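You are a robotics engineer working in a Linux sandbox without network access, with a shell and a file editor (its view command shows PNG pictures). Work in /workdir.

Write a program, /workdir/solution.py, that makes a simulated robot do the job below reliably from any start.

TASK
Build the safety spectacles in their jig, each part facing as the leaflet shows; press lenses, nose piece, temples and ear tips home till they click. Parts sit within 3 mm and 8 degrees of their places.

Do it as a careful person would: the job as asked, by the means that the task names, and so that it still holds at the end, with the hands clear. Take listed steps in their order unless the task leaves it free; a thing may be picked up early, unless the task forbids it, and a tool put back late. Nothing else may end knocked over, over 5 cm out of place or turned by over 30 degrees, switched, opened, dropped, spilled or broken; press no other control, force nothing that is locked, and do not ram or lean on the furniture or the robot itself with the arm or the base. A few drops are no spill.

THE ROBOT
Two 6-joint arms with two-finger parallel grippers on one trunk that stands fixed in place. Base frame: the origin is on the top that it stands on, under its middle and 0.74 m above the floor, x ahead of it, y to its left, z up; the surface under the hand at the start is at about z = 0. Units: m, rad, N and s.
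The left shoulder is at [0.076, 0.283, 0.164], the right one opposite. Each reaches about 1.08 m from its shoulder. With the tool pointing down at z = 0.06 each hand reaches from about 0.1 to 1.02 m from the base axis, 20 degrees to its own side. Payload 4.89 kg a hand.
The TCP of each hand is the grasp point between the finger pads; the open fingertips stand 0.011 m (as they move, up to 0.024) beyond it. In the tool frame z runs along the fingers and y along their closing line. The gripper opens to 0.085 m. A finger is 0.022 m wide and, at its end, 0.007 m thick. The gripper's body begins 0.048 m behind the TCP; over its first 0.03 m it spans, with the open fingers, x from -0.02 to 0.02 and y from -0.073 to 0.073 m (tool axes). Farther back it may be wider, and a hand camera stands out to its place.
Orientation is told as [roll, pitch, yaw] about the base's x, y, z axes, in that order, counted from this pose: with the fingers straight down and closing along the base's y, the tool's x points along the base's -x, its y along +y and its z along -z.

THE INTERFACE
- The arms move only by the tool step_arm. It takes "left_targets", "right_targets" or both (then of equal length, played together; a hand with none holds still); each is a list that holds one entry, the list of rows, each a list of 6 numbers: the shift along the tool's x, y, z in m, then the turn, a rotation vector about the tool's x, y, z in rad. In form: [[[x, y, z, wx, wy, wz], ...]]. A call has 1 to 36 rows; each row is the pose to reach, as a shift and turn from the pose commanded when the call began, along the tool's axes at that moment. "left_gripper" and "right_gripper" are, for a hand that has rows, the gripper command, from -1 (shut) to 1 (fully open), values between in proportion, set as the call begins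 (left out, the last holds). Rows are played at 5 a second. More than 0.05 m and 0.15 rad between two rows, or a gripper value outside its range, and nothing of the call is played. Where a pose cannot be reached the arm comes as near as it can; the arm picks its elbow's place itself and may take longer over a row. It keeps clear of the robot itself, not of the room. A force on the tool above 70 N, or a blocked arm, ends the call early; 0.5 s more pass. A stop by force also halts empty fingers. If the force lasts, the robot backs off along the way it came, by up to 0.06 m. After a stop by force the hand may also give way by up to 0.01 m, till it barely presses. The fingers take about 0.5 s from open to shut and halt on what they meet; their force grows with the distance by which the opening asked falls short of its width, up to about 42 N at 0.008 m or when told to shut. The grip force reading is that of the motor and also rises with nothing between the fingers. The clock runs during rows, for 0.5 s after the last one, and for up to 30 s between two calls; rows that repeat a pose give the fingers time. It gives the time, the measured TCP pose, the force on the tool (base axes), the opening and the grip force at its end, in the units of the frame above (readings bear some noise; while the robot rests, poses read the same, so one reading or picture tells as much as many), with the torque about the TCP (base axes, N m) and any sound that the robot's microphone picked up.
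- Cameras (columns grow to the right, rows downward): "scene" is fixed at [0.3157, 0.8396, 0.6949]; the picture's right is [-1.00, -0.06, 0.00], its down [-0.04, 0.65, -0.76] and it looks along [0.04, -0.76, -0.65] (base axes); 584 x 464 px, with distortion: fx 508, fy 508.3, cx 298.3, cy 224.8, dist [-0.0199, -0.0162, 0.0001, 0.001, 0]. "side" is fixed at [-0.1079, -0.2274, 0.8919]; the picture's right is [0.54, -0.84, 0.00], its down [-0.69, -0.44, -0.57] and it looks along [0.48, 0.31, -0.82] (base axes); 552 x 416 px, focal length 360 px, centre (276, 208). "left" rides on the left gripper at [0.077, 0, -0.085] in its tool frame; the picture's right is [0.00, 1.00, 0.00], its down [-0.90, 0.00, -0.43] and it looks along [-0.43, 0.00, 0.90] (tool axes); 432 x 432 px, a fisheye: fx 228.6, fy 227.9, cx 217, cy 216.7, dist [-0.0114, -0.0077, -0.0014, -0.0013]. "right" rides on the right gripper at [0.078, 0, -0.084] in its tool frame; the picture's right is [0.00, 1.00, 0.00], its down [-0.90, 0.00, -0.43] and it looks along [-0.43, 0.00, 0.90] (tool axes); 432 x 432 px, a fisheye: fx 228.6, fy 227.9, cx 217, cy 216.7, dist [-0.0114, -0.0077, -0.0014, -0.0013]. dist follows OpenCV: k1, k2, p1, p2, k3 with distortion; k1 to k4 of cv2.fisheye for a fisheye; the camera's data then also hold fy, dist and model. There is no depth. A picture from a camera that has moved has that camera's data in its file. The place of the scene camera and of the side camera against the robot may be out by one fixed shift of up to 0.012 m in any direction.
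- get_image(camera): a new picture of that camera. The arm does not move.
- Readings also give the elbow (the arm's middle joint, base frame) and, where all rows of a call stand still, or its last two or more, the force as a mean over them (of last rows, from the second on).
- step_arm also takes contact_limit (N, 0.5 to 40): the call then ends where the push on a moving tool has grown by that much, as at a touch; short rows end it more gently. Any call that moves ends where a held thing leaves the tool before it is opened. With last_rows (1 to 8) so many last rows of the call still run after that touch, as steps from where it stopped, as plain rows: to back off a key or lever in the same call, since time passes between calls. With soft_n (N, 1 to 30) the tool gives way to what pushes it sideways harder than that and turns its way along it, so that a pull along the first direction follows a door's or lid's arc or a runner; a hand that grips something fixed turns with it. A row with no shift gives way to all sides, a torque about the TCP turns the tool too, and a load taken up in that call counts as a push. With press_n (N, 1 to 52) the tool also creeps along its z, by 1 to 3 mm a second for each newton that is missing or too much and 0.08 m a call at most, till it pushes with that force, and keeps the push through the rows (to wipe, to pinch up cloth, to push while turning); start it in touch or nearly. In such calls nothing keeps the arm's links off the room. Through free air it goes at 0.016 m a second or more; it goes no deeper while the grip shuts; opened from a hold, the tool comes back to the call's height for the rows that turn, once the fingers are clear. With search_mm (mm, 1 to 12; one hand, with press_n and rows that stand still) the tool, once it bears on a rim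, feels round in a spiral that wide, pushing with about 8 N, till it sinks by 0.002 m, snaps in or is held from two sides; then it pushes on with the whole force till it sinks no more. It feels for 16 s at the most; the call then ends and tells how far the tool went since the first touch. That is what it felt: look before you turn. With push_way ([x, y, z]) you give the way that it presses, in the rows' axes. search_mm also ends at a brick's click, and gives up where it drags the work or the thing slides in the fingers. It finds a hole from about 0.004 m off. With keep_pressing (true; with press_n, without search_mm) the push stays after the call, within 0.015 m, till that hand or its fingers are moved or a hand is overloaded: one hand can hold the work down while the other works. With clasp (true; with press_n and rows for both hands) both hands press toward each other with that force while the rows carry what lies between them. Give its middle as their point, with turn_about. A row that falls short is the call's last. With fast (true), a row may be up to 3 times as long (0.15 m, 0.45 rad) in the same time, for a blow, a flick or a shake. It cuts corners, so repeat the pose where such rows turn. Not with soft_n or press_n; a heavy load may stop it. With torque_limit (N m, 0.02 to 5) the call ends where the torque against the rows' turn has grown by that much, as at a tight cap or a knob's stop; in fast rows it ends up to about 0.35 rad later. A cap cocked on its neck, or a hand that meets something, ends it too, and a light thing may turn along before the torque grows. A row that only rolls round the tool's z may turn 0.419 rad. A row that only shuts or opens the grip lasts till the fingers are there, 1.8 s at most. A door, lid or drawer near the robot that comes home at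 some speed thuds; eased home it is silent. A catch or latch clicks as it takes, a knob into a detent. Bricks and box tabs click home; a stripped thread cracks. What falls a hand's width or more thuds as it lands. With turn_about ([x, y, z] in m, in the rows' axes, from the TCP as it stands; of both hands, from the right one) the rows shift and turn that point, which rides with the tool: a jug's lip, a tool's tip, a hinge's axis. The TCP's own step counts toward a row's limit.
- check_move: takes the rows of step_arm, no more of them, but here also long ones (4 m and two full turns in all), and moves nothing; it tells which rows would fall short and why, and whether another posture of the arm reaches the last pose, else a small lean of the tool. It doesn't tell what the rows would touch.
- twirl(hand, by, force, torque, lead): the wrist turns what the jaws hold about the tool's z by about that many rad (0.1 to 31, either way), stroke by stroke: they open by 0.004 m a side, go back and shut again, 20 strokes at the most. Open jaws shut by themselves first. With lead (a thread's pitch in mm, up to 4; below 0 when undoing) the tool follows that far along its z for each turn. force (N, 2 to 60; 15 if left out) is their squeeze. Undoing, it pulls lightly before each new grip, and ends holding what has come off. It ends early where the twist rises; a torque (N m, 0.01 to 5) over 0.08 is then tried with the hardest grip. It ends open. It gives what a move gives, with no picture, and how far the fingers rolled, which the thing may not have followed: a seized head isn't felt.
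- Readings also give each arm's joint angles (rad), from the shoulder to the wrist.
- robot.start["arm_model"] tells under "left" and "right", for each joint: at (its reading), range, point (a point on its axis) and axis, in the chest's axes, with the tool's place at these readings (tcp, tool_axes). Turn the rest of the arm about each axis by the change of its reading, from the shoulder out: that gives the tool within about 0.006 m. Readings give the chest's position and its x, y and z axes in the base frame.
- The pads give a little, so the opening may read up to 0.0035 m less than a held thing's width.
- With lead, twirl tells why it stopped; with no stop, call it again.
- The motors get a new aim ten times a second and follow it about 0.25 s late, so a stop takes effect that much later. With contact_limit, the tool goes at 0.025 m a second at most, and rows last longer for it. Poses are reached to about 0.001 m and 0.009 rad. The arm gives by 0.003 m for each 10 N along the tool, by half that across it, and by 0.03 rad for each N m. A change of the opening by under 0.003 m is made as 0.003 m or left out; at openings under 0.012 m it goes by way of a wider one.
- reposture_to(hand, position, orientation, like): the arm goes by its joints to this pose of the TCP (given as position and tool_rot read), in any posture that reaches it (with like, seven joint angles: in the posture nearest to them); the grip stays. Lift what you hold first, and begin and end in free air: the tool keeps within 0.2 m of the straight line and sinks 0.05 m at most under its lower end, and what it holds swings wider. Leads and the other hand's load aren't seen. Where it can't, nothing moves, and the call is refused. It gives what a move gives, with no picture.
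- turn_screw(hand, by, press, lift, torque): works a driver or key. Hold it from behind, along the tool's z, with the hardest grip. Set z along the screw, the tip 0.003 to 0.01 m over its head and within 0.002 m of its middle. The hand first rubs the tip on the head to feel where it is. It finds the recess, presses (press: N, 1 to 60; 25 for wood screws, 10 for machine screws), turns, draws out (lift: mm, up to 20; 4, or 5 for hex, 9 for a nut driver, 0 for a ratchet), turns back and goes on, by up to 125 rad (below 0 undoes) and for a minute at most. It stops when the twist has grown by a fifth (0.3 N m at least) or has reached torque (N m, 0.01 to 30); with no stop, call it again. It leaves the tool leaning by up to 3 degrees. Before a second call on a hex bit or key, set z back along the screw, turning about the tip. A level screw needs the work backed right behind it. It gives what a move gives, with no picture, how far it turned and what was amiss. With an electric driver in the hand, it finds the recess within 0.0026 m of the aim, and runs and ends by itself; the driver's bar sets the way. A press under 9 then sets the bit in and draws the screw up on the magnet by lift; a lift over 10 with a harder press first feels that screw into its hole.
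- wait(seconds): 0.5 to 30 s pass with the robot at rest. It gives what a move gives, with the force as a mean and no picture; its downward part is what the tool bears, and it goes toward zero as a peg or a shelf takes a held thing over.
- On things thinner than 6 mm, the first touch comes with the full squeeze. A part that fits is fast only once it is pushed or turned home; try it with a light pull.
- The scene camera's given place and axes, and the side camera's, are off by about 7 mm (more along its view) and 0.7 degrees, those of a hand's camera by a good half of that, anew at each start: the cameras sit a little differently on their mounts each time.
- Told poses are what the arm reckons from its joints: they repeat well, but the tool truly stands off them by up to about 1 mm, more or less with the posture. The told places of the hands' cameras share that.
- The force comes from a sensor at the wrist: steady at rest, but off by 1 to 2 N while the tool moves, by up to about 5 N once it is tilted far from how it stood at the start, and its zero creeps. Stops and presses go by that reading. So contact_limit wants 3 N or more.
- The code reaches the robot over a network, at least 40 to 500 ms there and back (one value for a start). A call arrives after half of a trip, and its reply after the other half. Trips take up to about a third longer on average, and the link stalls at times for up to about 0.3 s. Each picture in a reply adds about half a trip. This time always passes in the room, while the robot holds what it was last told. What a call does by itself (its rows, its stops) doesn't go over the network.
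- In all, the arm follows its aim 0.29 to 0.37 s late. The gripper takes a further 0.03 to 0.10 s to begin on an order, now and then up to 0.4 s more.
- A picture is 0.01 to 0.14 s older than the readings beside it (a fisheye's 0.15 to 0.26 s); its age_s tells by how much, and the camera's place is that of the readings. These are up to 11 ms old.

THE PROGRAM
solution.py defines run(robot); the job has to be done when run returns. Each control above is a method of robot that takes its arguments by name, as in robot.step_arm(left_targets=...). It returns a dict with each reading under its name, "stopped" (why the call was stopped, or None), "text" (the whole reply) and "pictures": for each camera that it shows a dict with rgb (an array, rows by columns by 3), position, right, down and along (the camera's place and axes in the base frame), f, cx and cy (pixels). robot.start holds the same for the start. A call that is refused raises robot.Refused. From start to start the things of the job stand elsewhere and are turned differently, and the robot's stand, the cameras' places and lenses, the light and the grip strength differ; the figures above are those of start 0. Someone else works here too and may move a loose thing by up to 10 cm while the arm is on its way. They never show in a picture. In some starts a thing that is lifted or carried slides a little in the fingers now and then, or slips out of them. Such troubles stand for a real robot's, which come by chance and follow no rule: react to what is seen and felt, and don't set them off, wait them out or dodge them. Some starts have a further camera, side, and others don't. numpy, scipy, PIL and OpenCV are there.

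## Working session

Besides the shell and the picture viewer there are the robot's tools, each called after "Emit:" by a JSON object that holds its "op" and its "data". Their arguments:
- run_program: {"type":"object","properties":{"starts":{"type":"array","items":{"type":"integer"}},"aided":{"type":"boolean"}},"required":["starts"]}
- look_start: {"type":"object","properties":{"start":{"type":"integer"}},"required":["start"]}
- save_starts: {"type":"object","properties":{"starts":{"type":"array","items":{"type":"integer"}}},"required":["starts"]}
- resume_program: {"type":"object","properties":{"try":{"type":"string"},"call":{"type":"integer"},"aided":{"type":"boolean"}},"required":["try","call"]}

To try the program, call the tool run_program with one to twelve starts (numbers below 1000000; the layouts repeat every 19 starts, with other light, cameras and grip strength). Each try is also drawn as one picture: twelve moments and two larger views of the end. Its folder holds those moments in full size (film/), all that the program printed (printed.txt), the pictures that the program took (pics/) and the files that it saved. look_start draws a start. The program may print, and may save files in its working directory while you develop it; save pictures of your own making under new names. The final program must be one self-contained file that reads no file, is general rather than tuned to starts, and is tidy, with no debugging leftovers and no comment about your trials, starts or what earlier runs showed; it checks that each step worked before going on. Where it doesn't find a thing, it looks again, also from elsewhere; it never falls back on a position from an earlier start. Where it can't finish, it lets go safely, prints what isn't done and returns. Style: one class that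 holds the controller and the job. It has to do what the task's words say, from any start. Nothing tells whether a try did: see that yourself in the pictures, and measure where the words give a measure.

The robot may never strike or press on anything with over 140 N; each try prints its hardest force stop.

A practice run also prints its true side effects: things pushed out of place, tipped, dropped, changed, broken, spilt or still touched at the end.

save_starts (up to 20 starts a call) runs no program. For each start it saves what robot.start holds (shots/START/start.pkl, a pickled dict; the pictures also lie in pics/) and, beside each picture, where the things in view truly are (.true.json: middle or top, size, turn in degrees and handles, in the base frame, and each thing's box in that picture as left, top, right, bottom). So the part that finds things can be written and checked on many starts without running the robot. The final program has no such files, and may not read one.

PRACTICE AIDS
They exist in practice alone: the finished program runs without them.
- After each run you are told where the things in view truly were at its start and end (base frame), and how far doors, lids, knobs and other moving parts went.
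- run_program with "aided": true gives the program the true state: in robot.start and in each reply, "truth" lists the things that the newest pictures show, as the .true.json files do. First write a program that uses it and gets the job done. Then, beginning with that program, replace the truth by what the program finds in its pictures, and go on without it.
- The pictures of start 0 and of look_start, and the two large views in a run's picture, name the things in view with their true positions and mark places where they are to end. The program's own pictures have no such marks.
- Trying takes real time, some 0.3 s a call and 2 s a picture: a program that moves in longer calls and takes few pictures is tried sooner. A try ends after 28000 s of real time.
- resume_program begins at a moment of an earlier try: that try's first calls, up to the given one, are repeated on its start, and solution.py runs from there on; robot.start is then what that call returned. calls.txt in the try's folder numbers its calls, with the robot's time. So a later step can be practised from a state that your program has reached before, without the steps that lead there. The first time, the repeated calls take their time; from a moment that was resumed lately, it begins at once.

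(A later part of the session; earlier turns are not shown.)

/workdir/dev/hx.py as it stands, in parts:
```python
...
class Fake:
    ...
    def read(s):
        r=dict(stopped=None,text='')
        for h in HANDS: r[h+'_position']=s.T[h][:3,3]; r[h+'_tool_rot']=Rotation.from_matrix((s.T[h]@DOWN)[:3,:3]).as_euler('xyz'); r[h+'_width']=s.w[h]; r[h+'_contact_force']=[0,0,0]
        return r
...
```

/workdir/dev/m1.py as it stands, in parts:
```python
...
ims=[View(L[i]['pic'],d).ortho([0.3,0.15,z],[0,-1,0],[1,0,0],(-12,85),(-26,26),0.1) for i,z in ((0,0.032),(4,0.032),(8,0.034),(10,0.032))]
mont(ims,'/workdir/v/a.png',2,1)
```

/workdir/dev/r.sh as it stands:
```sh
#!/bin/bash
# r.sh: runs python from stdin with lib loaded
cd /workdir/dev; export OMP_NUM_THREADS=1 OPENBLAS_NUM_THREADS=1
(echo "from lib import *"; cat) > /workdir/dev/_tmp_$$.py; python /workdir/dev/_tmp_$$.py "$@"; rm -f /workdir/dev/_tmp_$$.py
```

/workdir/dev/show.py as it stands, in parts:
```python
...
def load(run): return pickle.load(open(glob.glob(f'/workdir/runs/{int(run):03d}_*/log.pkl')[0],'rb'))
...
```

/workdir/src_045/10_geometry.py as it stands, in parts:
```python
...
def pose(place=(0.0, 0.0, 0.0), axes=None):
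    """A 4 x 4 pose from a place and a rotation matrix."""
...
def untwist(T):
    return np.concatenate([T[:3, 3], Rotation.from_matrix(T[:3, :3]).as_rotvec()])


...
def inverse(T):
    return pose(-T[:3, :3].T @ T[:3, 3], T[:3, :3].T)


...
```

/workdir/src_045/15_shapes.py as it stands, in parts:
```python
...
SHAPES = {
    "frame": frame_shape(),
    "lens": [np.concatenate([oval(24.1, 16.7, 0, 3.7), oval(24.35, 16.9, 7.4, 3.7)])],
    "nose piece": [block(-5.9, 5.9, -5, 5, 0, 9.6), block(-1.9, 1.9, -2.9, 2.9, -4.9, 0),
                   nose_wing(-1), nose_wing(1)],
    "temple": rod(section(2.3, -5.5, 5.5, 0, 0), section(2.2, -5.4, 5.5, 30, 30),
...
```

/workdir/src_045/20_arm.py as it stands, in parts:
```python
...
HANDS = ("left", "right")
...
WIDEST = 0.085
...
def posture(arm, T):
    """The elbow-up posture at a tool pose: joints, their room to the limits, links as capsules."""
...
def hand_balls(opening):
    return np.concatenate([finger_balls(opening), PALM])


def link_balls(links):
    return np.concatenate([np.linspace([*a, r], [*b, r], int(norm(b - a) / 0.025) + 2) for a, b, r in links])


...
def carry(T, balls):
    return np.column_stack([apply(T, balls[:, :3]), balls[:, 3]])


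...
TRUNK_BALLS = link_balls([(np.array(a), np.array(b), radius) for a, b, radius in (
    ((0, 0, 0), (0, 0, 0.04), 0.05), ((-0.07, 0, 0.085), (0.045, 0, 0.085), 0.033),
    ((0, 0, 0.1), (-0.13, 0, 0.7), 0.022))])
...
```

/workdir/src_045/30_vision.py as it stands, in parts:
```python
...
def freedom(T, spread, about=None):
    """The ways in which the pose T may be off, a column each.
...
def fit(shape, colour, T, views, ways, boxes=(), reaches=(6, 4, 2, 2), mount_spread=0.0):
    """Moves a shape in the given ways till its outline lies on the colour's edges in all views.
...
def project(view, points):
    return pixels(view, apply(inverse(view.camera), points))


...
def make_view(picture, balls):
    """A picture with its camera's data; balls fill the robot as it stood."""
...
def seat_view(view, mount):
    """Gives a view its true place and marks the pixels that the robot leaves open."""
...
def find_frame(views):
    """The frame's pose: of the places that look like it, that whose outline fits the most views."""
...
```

```bash
cd /workdir && sed -n 1,480p src/40_robot.py
```

```text
# ---------------------------------------------------------------- the robot and its job

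class SpectacleBuilder:
    """Finds the parts with the hand cameras and builds them into the frame, one by one.

    A step that goes wrong raises RuntimeError; build then looks at the table again and repeats it.
    """

    def __init__(self, robot):
        self.robot, self.reading = robot, robot.start
        chest = np.array(robot.start["chest position"])
        self.arms = {hand: arm_build(robot.start["arm_model"][hand], chest) for hand in HANDS}
        self.aims = {hand: self.tool(hand) for hand in HANDS}
        self.openings = {hand: WIDEST for hand in HANDS}
        self.mounts = {hand: np.eye(4) for hand in HANDS}
        self.things, self.frame, self.jig, self.held = [], None, None, None
        self.clutter = solids(np.eye(4), [block(300, 900, -900, 900, 0, 268)])
        self.refused, self.mirages, self.doubted = [], [], np.eye(4)
        self.snapped, self.surveys, self.random = False, 0, np.random.default_rng(0)

    # ------------------------------------------------------------ moving

    def tool(self, hand):
        axes = Rotation.from_euler("xyz", self.reading[hand + "_tool_rot"]).as_matrix()
        return pose(self.reading[hand + "_position"], axes) @ DOWN

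    def force(self, hand):
        """The upward force on a tool."""
        return self.reading[hand + "_contact_force"][2]

    def rows(self, hand, poses):
        """Poses as the rows of a call, with turns that run on past half a turn."""
        rows = [untwist(inverse(self.aims[hand]) @ T) for T in poses]
        for before, row in zip(rows, rows[1:]):
            whole = 2 * np.pi * row[3:] / (norm(row[3:]) + 1e-12)
            row[3:] = min((row[3:] + count * whole for count in (0, -1, 1)), key=lambda one: norm(one - before[3:]))
        return {hand + "_targets": [[row.tolist() for row in rows]]}

    def play(self, hand, poses, **limits):
        """Plays poses as rows and tells whether they ran to their end without a stop."""
        for first in range(0, len(poses), 20):
            some = poses[first:first + 20]
            self.reading = self.robot.step_arm(
                **self.rows(hand, some), **{hand + "_gripper": 2 * self.openings[hand] / WIDEST - 1}, **limits)
            for sound in re.findall(r"\b(snap|pop)\b", self.reading["text"]):
                self.snapped = sound == "snap"
            short = "out of reach" in self.reading["text"] and gap(self.tool(hand), some[-1])[0] > 0.003
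            self.aims[hand] = self.tool(hand) if self.reading["stopped"] or short else some[-1]
            self.check_hold()
            if self.reading["stopped"]:
                return False
            if short:
                raise RuntimeError(f"the {hand} hand cannot get there")
        return True

    def check_hold(self):
        plan = self.held
        if plan and not self.snapped and (self.reading[plan.hand + "_width"] < 0.5 * plan.width
                                          or "left the tool" in (self.reading["stopped"] or "")):
            self.forget(plan.part)
            self.held = None
            raise RuntimeError(f"the {plan.part.kind} slipped out of the fingers")

    def move(self, hand, poses):
        """Plays poses in free air and checks that the tool arrives."""
        done = self.play(hand, poses + poses[-1:] * 2)
        distance, angle = gap(self.tool(hand), poses[-1])
        if distance > 0.003:
            self.aims[hand] = self.tool(hand)
        if not done or distance > 0.015 or angle > 3:
            raise RuntimeError(f"the {hand} hand was held up on its way")

    def line(self, hand, T, stride=0.015):
        self.move(hand, straight(self.aims[hand], T, stride))

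    def rise(self, hand, height, stride=0.01):
        self.line(hand, shift(z=height) @ self.aims[hand], stride)

    def feel(self, hand, T, stride, force=4):
        """Moves straight to T and tells whether a touch ended the move before."""
        return not self.play(hand, straight(self.aims[hand], T, stride) + [T], contact_limit=force)

    def descend(self, hand, T, height):
        """Feels its way from where the tool reads to a height over T, which takes up the joints' play."""
        self.aims[hand] = self.tool(hand)
        return self.feel(hand, shift(z=height) @ T, 0.004)

    def set_fingers(self, hand, opening):
        if opening != self.openings[hand]:
            self.openings[hand] = opening
            self.play(hand, [self.aims[hand]] * 3)

    # ------------------------------------------------------------ keeping clear

    def boxes(self, *skipped):
        """Boxes round all that is known to stand on the table."""
        return [box for thing in self.things if not any(thing is other for other in skipped)
                for box in solids(thing.pose, BULK[thing.kind])]

    def body(self, hand, T, opening):
        return np.concatenate([link_balls(posture(self.arms[hand], T).links), carry(T, hand_balls(opening))])

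    def space(self, hand, *skipped, other_at=None):
        """What a hand has to keep clear of, with the other hand at other_at or where it is."""
        other = OTHER[hand]
        table = solids(np.eye(4), [block(-100, 1200, -1200, 1200, -100, 0)])
        body = self.body(other, self.aims[other] if other_at is None else other_at, self.openings[other])
        return SimpleNamespace(hand=hand, pack=packed(table + TRUNK + self.clutter + self.boxes(*skipped)),
                               other=np.concatenate([body[body[:, 3] > 0.005], body[::23]]))

    def room(self, space, T, balls):
        """How much nearer to anything a hand's balls at T and its arm might be; below zero if too near."""
        arm = posture(self.arms[space.hand], T)
        if arm.room < 0 or any(hand == space.hand and norm((T - bad)[:3, 3]) < 0.012 and norm(T - bad) < 0.3
                               for hand, bad in self.refused):
            return -0.05
        hand, wrist, upper = carry(T, balls), link_balls(arm.links[5:]), link_balls(arm.links[2:5])
        moving = np.concatenate([hand[hand[:, 3] > 0.005], wrist])
        return min(clearance(hand, space.pack), clearance(np.concatenate([wrist, upper]), space.pack) - 0.003,
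                   apart(moving, link_balls(arm.links[:3])) - 0.028, clearance(moving, POLE_PACK) - 0.026,
                   apart(np.concatenate([moving, upper]), space.other) - 0.03, 0.2 * (arm.room - 0.04),
                   *(norm((apply(T, (0, 0, 0.024)) - one.base)[:2]) - 0.107 for one in self.arms.values()))

    def route(self, space, end, balls, margin=0.012):
        """Poses that lead a hand to end, clear of everything and permitted by the robot, or None."""
        arm, start = self.arms[space.hand], self.aims[space.hand]
        ends = [(T[:3, 3], self.room(space, T, balls)) for T in (start, end)]

        def needed(T):
            return min([margin] + [room - 0.001 + max(0.12, -12 * room) * max(0, norm(T[:3, 3] - place) - 0.02)
                                  for place, room in ends])

        def through(*stops):
            way = [stops[0]]
            for stop in stops[1:]:
                if max(gap(way[-1], stop)) > 1e-4:
                    way += swing(arm, way[-1], stop)[:-1] + [stop]
            fine = [T for before, after in zip(way, way[1:]) for T in straight(before, after, 0.02)]
            clear = all(self.room(space, T, balls) >= needed(T) for first in (2, 0, 1, 3) for T in fine[first::4])
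            return way if clear else None

        def ways():
            top = max(start[2, 3], end[2, 3])
            for height in (top, top + 0.04, top + 0.09, max(top, 0.26), max(top, 0.34)):
                yield through(start, *(shift(z=height - T[2, 3]) @ T for T in (start, end)), end)
            random, trees = self.random, ([[start]], [[end]])
            for side in (0, 1) * 100:
                branch = trees[side][-1 - int(len(trees[side]) * random.random() ** 2)]
                outward = (0.36, -0.15 * arm.side, 0.3) - branch[-1][:3, 3]
                step = [*(random.normal(0, 0.04, 3) + 0.6 * random.random() * outward),
                        *random.normal(0, 0.25, 3) * random.integers(2)]
                if leg := through(branch[-1], nudge(branch[-1], step)):
                    trees[side].append(branch + leg[1:])
                    other = min(trees[1 - side], key=lambda way: norm(way[-1] - leg[-1]) - 0.02 * len(way))
                    if link := through(leg[-1], other[-1]):
                        yield (trees[side][-1] + link[1:] + other[-2::-1])[::1 - 2 * side]

        if ends[1][1] < -0.002:
            return None
        found = (way[1:] or [end] for way in ways() if way)
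        return next((way for way in itertools.islice(found, 6) if self.permitted(space.hand, way)), None)

    def permitted(self, hand, poses):
        """Asks the robot whether it would play poses, and remembers the first that it would not."""
        poses = poses[::-1][::(len(poses) + 35) // 36][::-1]
        refusal = re.search(r"row (\d+):", self.robot.check_move(**self.rows(hand, poses))["text"])
        if refusal:
            self.refused.append((hand, poses[int(refusal[1]) - 1]))
        return not refusal

    def travel(self, hand, T, required=True):
        """Takes a hand, with what it holds, to T by a clear way and tells whether there was one."""
        space, balls = self.space(hand), hand_balls(self.openings[hand])
        if self.held and self.held.hand == hand:
            kind = self.held.part.kind
            points = apply(inverse(self.held.tool), skin(kind)[::5])
            sagged = points - SAG[kind] * T[2, :3]
            balls = np.concatenate([hand_balls(self.held.width), specks(points), specks(sagged)])
            space = self.space(hand, self.held.part)
        for margin in (0.012, 0.008, 0.005, 0.003, 0.003) if required else (0.012,):
            if way := self.route(space, T, balls, margin):
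                self.move(hand, way)
                return True
        if required:
            raise RuntimeError(f"no clear way for the {hand} hand")
        return False

    def ready_fingers(self, hand, opening):
        """Sets empty fingers to an opening, once the hand is where they have room to move."""
        if opening == self.openings[hand]:
            return
        start, pack = self.aims[hand], self.space(hand).pack
        swept = np.concatenate([finger_balls(one) for one in np.linspace(self.openings[hand], opening, 9)])
        for T in [shift(z=height) @ start for height in (0, 0.03, 0.06, 0.1, 0.15)] + [PARKED[hand]]:
            if clearance(carry(T, swept), pack) > 0.008 and (
                    gap(T, start)[0] < 0.001 or self.travel(hand, T, required=False)):
                return self.set_fingers(hand, opening)
        raise RuntimeError(f"the {hand} fingers have no room to move")

    def parking(self, hand, part=None):
        """Where a hand waits while the other one deals with a part."""
        near = part and norm((centre(part.kind, part.pose) - self.arms[hand].base)[:2]) < 0.33
        return (TUCKED if near else PARKED)[hand]

    def park(self, hand, part=None):
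        T = self.parking(hand, part)
        if gap(self.aims[hand], T)[0] > 0.02 and not self.travel(hand, T, required=False):
            self.travel(OTHER[hand], PARKED[OTHER[hand]])
            self.travel(hand, T)

    # ------------------------------------------------------------ looking

    def look(self, hand):
        """A view from a hand's camera; fingers that hold a part are left to screens."""
        picture = self.robot.get_image(camera=hand)["pictures"][hand]
        balls = {side: self.body(side, self.tool(side), self.reading[side + "_width"]) for side in HANDS}
        if self.held:
            balls[self.held.hand] = balls[self.held.hand][balls[self.held.hand][:, 3] > 0.005]
        view = make_view(picture, np.concatenate([TRUNK_BALLS, *balls.values()]))
        view.hand = hand
        self.settle([view])
        return view

    def screens(self, *skipped):
        """Boxes round all that may hide something from a camera."""
        fingers = solids(self.tool(self.held.hand), finger_blocks(self.held.width)) if self.held else []
        return self.boxes(*skipped) + TRUNK + fingers

    def settle(self, views):
        """Brings views into line with what is known of the cameras and the plates."""
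        for view in views:
            seat_view(view, self.mounts[view.hand])
            shade_view(view, self.all_of("jig", "holder", "lens rest"))

    def all_of(self, *kinds, built=None):
        return [thing for thing in self.things if thing.kind in kinds and built in (None, thing.seat is not None)]

    def add(self, kind, T):
        self.things.append(SimpleNamespace(kind=kind, pose=T, seat=None, score=1.0))
        return self.things[-1]

    def forget(self, part):
        self.things = [thing for thing in self.things if thing is not part]

    def look_round(self, hand, thing, count, earlier=(), face=None, distance=0.13, slants=(12, 32, 50)):
        """Close views of a thing from well spread directions, by choice along the axis face."""
        self.ready_fingers(hand, WIDEST)
        space, balls, screens = self.space(hand), hand_balls(WIDEST), self.screens(thing)
        target, points = centre(thing.kind, thing.pose), skin(thing.kind)
        points = apply(thing.pose, points[::len(points) // 60])
        options, views = [], []
        for yaw, slant, farther in itertools.product(range(-180, 180, 30), slants, (0, 0.05, 0.11)):
            T = hand_pose(target, yaw, slant - 17)
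            back = apply(turn("z", yaw) @ turn("y", -slant), (0, 0, 1.0))
            T[:3, 3] += back * (distance + farther) - T[:3, :3] @ CAMERA
            if self.room(space, T, balls) > 0.012:
                blocked = hidden(apply(T, CAMERA), points, screens).mean()
                facing = 0 if face is None else min(abs(back @ face), 0.6)
                options.append((T, back, facing - 5 * farther - 1.5 * blocked))
        seen_from = [view.camera[:3, 3] - target for view in earlier]

        def worth(option):
            T, back, merit = option
            novelty = min([1.1] + [np.arccos(np.clip(back @ way / norm(way), -1, 1)) for way in seen_from])
            rolls = [posture(self.arms[hand], one).joints[5] for one in (T, self.aims[hand])]
            return merit + novelty - 0.05 * abs(rolls[0] - rolls[1])

        for _ in range(count + 6):
            if options and len(views) < count:
                T, back, _ = options.pop(int(np.argmax([worth(option) for option in options])))
                if self.travel(hand, T, required=False):
                    views.append(self.look(hand))
                    seen_from.append(back)
        return views

    def overview(self):
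        """Views of the whole table from above by both hands, from other places each time."""
        views, aside = [], (0.0, 0.04, -0.04)[self.surveys % 3]
        self.surveys += 1
        for hand in sorted(HANDS, key=lambda hand: self.aims[hand][2, 3]):
            self.park(OTHER[hand])
            side = -self.arms[hand].side
            for x, y, yaw, lean in ((0.36, 0.36, 0, -15), (0.27, 0.1, -20, -5), (0.42, 0.1, -165, -8),
                                    (0.42, 0.3, -135, -12)):
                T = hand_pose((x + aside / 2, side * (y - aside), 0.3), side * (yaw + 400 * abs(aside)), lean)
                if self.travel(hand, T, required=False):
                    self.ready_fingers(hand, WIDEST)
                    views.append(self.look(hand))
        return views

    def calibrate(self, hand, views):
        """Finds how a camera sits on its hand, from its views of the frame."""
        views = [view for view in views if view.hand == hand]
        shape, T = SHAPES["frame"], self.frame.pose
        found = fit(shape, "blue", T, views, freedom(T, (15, 15, 0, 0, 0, 5)), (), (14, 10, 7, 5, 3, 2, 2),
                    [0.005, 0.005, 0.01, 0.01, 0.01, 0.01])
        self.note("calib", found, self.frame)
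        if found.support < 0.4:
            raise RuntimeError(f"the {hand} camera does not see the frame clearly")
        self.mounts[hand] = self.mounts[hand] @ found.mount
        self.jig.pose = found.pose @ shift(z=-JIG_HEIGHT)
        self.place_frame(found.pose)
        self.settle(views)

    def place_frame(self, T):
        self.frame.pose = T
        for thing in self.things:
            if thing.seat is not None:
                thing.pose = T @ thing.seat

    def get_bearings(self):
        """Finds the frame, calibrates both cameras on it and takes stock of the table."""
        self.things = []
        views = self.overview()
        self.frame, self.jig = self.add("frame", np.eye(4)), self.add("jig", np.eye(4))
        for hand in HANDS:
            own = [view for view in views if view.hand == hand]
            self.frame.pose = find_frame(own)
            self.calibrate(hand, own)
        self.take_stock(views)
        for hand in HANDS[::-1]:
            self.park(OTHER[hand])
            views += self.look_round(hand, self.frame, 4, distance=0.125)
            self.calibrate(hand, views)
        self.take_stock(views)
        self.look_closer()

    def take_stock(self, views):
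        """Finds the leaflet, the plates, the loose parts and other obstacles in views of the table."""
        earlier = [(part.kind, min(part.score, 0.45), part.pose) for part in self.all_of(*HOLDS, built=False)]
        self.things = [self.frame, self.jig] + self.all_of(*HOLDS, built=True)
        leaflet = self.add("leaflet", find_leaflet(views))
        taken = solids(self.jig.pose, BULK["jig"][:1])
        taken += solids(leaflet.pose @ turn("x", 27), [block(-220, 220, 0, 400, 0, 1)])
        plates = []
        for _ in range(3):
            score, T = find_plate(views, taken)
            found = fit(SHAPES["holder"][:1], "solid", T, views, freedom(T, (5, 5, 0, 0, 0, 3)), self.boxes(),
                        (8, 6, 4, 2, 2))
            cardboard = creaminess(views, T) > 1.3
            plates.append((score + found.support - 0.3 * cardboard, found.pose))
            taken += solids(T, BULK["holder"][:1])
        plates = [T for _, T in sorted(plates, key=lambda plate: -plate[0])[:2]]
        for kind, T in zip(("lens rest", "holder"), sorted(plates, key=lambda T: creaminess(views, T))):
            self.add(kind, self.facing_on(T))
        self.settle(views)
        self.gather(views, *TABLE, earlier)
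        self.clutter = find_clutter([without(view, "solid", self.things, ()) for view in views]) + self.backdrop()

    def gather(self, views, low, high, earlier):
        """Takes as the loose parts the likeliest of what views show in an area and of earlier (kind, score, pose)."""
        self.things = [thing for thing in self.things if thing.kind not in HOLDS or thing.seat is not None]
        for kind in ("lens", "ear tip", "nose piece", "temple", "side shield"):
            if wanted := sum(step == kind for step, _ in self.steps_left()):
                found = [(score - 0.3 * sum(other == kind and norm(centre(kind, T) - place) < 0.02
                                            for other, place in self.mirages), T)
                         for score, T in self.search(kind, views, (*low, 0.002), high, 0.004)]
                for score, T in distinct(kind, found + [one[1:] for one in earlier if one[0] == kind])[:wanted]:
                    self.add(kind, T).score = score

    def look_closer(self):
        """Searches the fixtures from close by, as long as a part is missing or doubtful."""
        for plate in self.all_of("holder") + self.all_of("jig", "lens rest"):
            loose = [(part.kind, part.score, part.pose) for part in self.all_of(*HOLDS, built=False)]
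            if sum(score > 0.55 for _, score, _ in loose) < len(self.steps_left()):
                hand = min(HANDS, key=lambda hand: norm(self.arms[hand].base - plate.pose[:3, 3]))
                self.park(OTHER[hand])
                if views := self.look_round(hand, plate, 4, distance=0.2):
                    self.gather(views, plate.pose[:2, 3] - 0.12, plate.pose[:2, 3] + 0.12, loose)

    def backdrop(self):
        """A box over all that lies behind the leaflet, where the hands have nothing to do."""
        return solids(shift(x=self.all_of("leaflet")[0].pose[0, 3]), [block(190, 700, -900, 900, 0, 330)])

    def facing_on(self, T):
        """Of the two headings of a thing that looks alike from both ends, that nearer to the frame's."""
        return T if T[:3, 0] @ self.frame.pose[:3, 0] > 0 else T @ turn("z", 180)

    def sockets(self, kind):
        """The poses in which the holder keeps parts of a kind."""
        return [holder.pose @ socket for holder in self.all_of("holder") for socket in SOCKETS.get(kind, ())]

    def search(self, kind, views, low, high, step, skipped=None):
        """Scored poses, best first, at which the views show a part that is not known yet."""
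        colour = COLOURS[kind]
        akin = [thing for thing in self.things if thing is not skipped and COLOURS.get(thing.kind) in AKIN[colour]]
        views = [without(view, colour, akin, self.all_of("leaflet")) for view in views]
        boxes = self.screens(skipped)
        sockets = self.sockets(kind)
        stands = [(T @ turn("z", yaw), bonus) for T in sockets for yaw, bonus in ((0, 0.1), (180, 0.05))]
        stands += [(skipped.pose, 0.0)] if skipped else []

        def inside(T):
            return ((T[:2, 3] > low[:2]) & (T[:2, 3] < high[:2])).all()

        standing = [apply(T, skin(kind)[::4]) for T in sockets if inside(T)]
        likely = [lump for lump in lumps(views, colour, low, (*high[:2], TALLEST[kind]), step, boxes)
                  if np.ptp(lump, axis=0).max() < 0.05 + np.ptp(skin(kind), axis=0).max()
                  and (kind == "temple" or self.supported(kind, lump))
                  and all(norm((lump.mean(0) - arm.base)[:2]) > 0.1 for arm in self.arms.values())]
        found = [recognise(kind, lump, step, views, boxes, stands) for lump in likely[:16] + standing]
        if kind == "side shield":
            found += [find_sleeve(views, temple.pose, self.screens(skipped, temple))
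                      for temple in self.all_of("temple", built=True) if inside(temple.pose)
                      and all(gap(temple.pose, other.pose)[0] > 0.01 for other in self.all_of(kind, built=True))]
        return distinct(kind, [(score, T) for score, T in found
                               if score > 0.3 and self.supported(kind, apply(T, skin(kind)))])

    def supported(self, kind, points):
        """Whether a part's points reach down to the table or a fixture, or else hang on a temple."""
        temples = [box for temple in self.all_of("temple") for box in solids(temple.pose, BULK["temple"])]
        return points[:, 2].min() < 0.048 or kind != "temple" and within(points, temples, 0.006).any()

    def examine(self, hand, part):
        """Measures a loose part in close views, which it returns."""
        kind, middle, views = part.kind, centre(part.kind, part.pose), []
        face = part.pose[:3, 0] if kind in ("side shield", "temple", "ear tip") else None
        reach, distance = (0.075, 0.17) if kind == "temple" else (0.05, 0.13)
        for count in (3, 2):
            views += self.look_round(hand, part, count, views, face, distance)
            if not views:
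                break
            found = self.search(kind, views, (*(middle[:2] - reach), 0.001), middle + reach, 0.0025, part)
            found = [(score - 4 * norm(centre(kind, T) - middle), score, T) for score, T in found if score > 0.55]
            if found:
                _, part.score, T = max(found, key=lambda one: one[0])
                part.pose = by_stripe(views, T, self.screens(part)) if kind == "temple" else T
                self.refine(part, views)
                return views
        self.forget(part)
        self.mirages.append((kind, middle))
        raise RuntimeError(f"the {kind} is not where it was seen")

    def refine(self, part, views):
        """Fits a loose part's pose closely to views.

        One that is all but level is taken to rest on its support, and one in the holder to share its heading.
        """
        kind = part.kind
        usual = {"lens": self.facing_on, "temple": laid_flat}.get(kind, np.copy)
        T = usual(part.pose)
        middle, (angle, rest) = pose(centre(kind, T)), rest_angle(kind, T)
        lean, swivel = (0.3 if angle < 5 else 4), 4
        if angle < 5:
            levelling = twist([0, 0, 0, *np.cross(T[:3, :3] @ RESTS[kind][rest][2, :3], (0, 0, 1))])
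            T = middle @ levelling @ inverse(middle) @ T
            for socket in self.sockets(kind):
                off = (heading(socket) - heading(T) + 90) % 180 - 90
                if gap(socket, T)[0] < 0.012 and abs(off) < 12:
                    T, swivel = T @ turn("z", off), 0.2
        T = usual(fit(SHAPES[kind], COLOURS[kind], T, views, freedom(T, (2, 2, 2, lean, lean, swivel), middle),
                      self.screens(part), (4, 3, 2, 2)).pose)
        part.pose = shift(z=max(0, -0.0005 - apply(T, skin(kind))[:, 2].min())) @ T

    def fit_frame(self, views, rides=RIDES[:1]):
        """Fits the frame and its temples, which have a little play in the jig, to views.

        A single view from the side tells little about depth, so it is trusted less.
        """
        T, temples = in_jig(self.jig.pose), self.all_of("temple", built=True)
        steepness = sum((view.camera - T)[2, 3] / gap(view.camera, T)[0] for view in views)
        trust = 1.0 if steepness > 0.75 else 0.2
        shape = SHAPES["frame"] + [apply(temple.seat, piece) for temple in temples for piece in SHAPES["temple"]]
        lean = 0.3 if temples else 0.1
        ways, screens = freedom(T, (1.5, 1.5, 0.7, lean, lean, 0.7)), self.screens(self.frame, self.jig, *temples)
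        found = max((fit(shape, "striped", T @ ride, views, trust * ways, screens) for ride in rides),
                    key=lambda one: one.support)
        self.note("frame", found, self.frame)
        if found.count > 100 and found.support < 0.07:
            raise RuntimeError("the frame is not where it was")
        return found.pose

    # ------------------------------------------------------------ choosing a grip

    def passable(self, space, T, opening, height):
        """Whether a hand can come straight down to T from a height."""
        balls = hand_balls(opening)
        return all(self.room(space, shift(z=z) @ T, balls) > 0.0004
```

```bash
cd /workdir && cat > dev/cal.py <<'E'
# views of a plain run, from its pics folder (robot mask: own hand only + arms guessed from the pose)
import json
def picview(path):
    p=json.load(open(path[:-4]+'.json')); p['rgb']=cv2.imread(path)[:,:,::-1].copy()
    hand='left' if 'left' in path.split('/')[-1] else 'right'
    v=make_view(p,np.zeros((0,4))); v.hand=hand
    C={'left':[0.077,0,-0.085],'right':[0.078,0,-0.084]}[hand]
    Rc=np.array([[0,1,0],[-0.9,0,-0.43],[-0.43,0,0.9]]).T; u,_,vt=np.linalg.svd(Rc)
    T=v.told@inverse(pose(C,u@vt))
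    v.balls=np.concatenate([TRUNK_BALLS,link_balls(posture(ARMS[hand],T).links),carry(T,hand_balls(WIDEST))])
    return seat_view(v,np.eye(4))
E
cat dev/mont.py; dev/r.sh <<'E'
exec(open('cal.py').read())
import glob
for hand in HANDS:
    fs=sorted(glob.glob('/workdir/runs/045_start1006/pics/*_%s.png'%hand))[1:]
    for k in range(0,12,4):
        vs=[picview(f) for f in fs[k:k+4]]
        T=find_frame(vs)
        f=fit(SHAPES['frame'],'blue',T,vs,freedom(T,(15,15,0,0,0,5)),(),(14,10,7,5,3,2,2),[0.005,0.005,0.01,0.01,0.01,0.01])
        print(hand,k,P3(T),P3(f.pose),round(f.support,2),f.count,np.round(untwist(f.mount)*1000,1))
vs=[picview(f) for f in sorted(glob.glob('/workdir/runs/045_start1006/pics/*_right.png'))[1:5]]
rows=[]
for v in vs:
    u,w=project(v,np.array([.3,0,.03])).astype(int); u=np.clip(u,60,372); w=np.clip(w,60,372)
    s=(slice(w-60,w+60),slice(u-60,u+60))
    a=v.rgb[s][:,:,::-1]; b=np.repeat((v.maps['blue'][s].astype(np.float32)*255)[...,None],3,2).astype(np.uint8)
    rows.append(cv2.resize(np.vstack([a,b]),None,fx=3.5,fy=3.5,interpolation=cv2.INTER_NEAREST))
cv2.imwrite('/workdir/v/a.png',np.hstack(rows))
E
```

```text
import cv2, sys, numpy as np
def mont(files, out, cols=3, scale=1.0):
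    ims=[cv2.imread(f) if isinstance(f,str) else f for f in files]
    ims=[cv2.resize(i,None,fx=scale,fy=scale,interpolation=cv2.INTER_CUBIC) for i in ims]
    h=max(i.shape[0] for i in ims); w=max(i.shape[1] for i in ims)
    rows=(len(ims)+cols-1)//cols
    M=np.zeros((rows*h,cols*w,3),np.uint8)
    for k,i in enumerate(ims):
        M[(k//cols)*h:(k//cols)*h+i.shape[0],(k%cols)*w:(k%cols)*w+i.shape[1]]=i
    cv2.imwrite(out,M)
if __name__=='__main__':
    mont(sys.argv[4:],sys.argv[1],int(sys.argv[2]),float(sys.argv[3]))
left 0 ([297.9, -5.1, 26.0], np.float64(-89.9), np.float64(0.0)) ([299.4, -1.6, 26.0], np.float64(-90.0), np.float64(0.0)) 0.64 792 [ 0.8  3.4  5.6 -0.6 -0.9  2.8]
left 4 ([296.7, -3.5, 26.0], np.float64(-89.8), np.float64(0.0)) ([299.4, -1.3, 26.0], np.float64(-90.2), np.float64(0.0)) 0.66 843 [-0.6  3.2  5.3 -1.5  2.2  3.6]
left 8 ([298.4, -5.7, 26.0], np.float64(-89.9), np.float64(0.0)) ([298.9, -1.6, 26.0], np.float64(-90.1), np.float64(0.0)) 0.65 705 [ 0.5  3.4  5.3 -1.  -1.   5. ]
right 0 ([109.0, -424.0, 26.0], np.float64(72.0), np.float64(0.0)) ([109.0, -424.0, 26.0], np.float64(72.0), np.float64(0.0)) 0.0 1 [0. 0. 0. 0. 0. 0.]
right 4 ([34.0, -574.0, 26.0], np.float64(174.0), np.float64(0.0)) ([34.0, -574.0, 26.0], np.float64(174.0), np.float64(0.0)) 0.0 221 [0. 0. 0. 0. 0. 0.]
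right 8 ([-14.0, -223.0, 26.0], np.float64(96.0), np.float64(0.0)) ([-14.0, -223.0, 26.0], np.float64(96.0), np.float64(0.0)) 0.0 181 [0. 0. 0. 0. 0. 0.]
```

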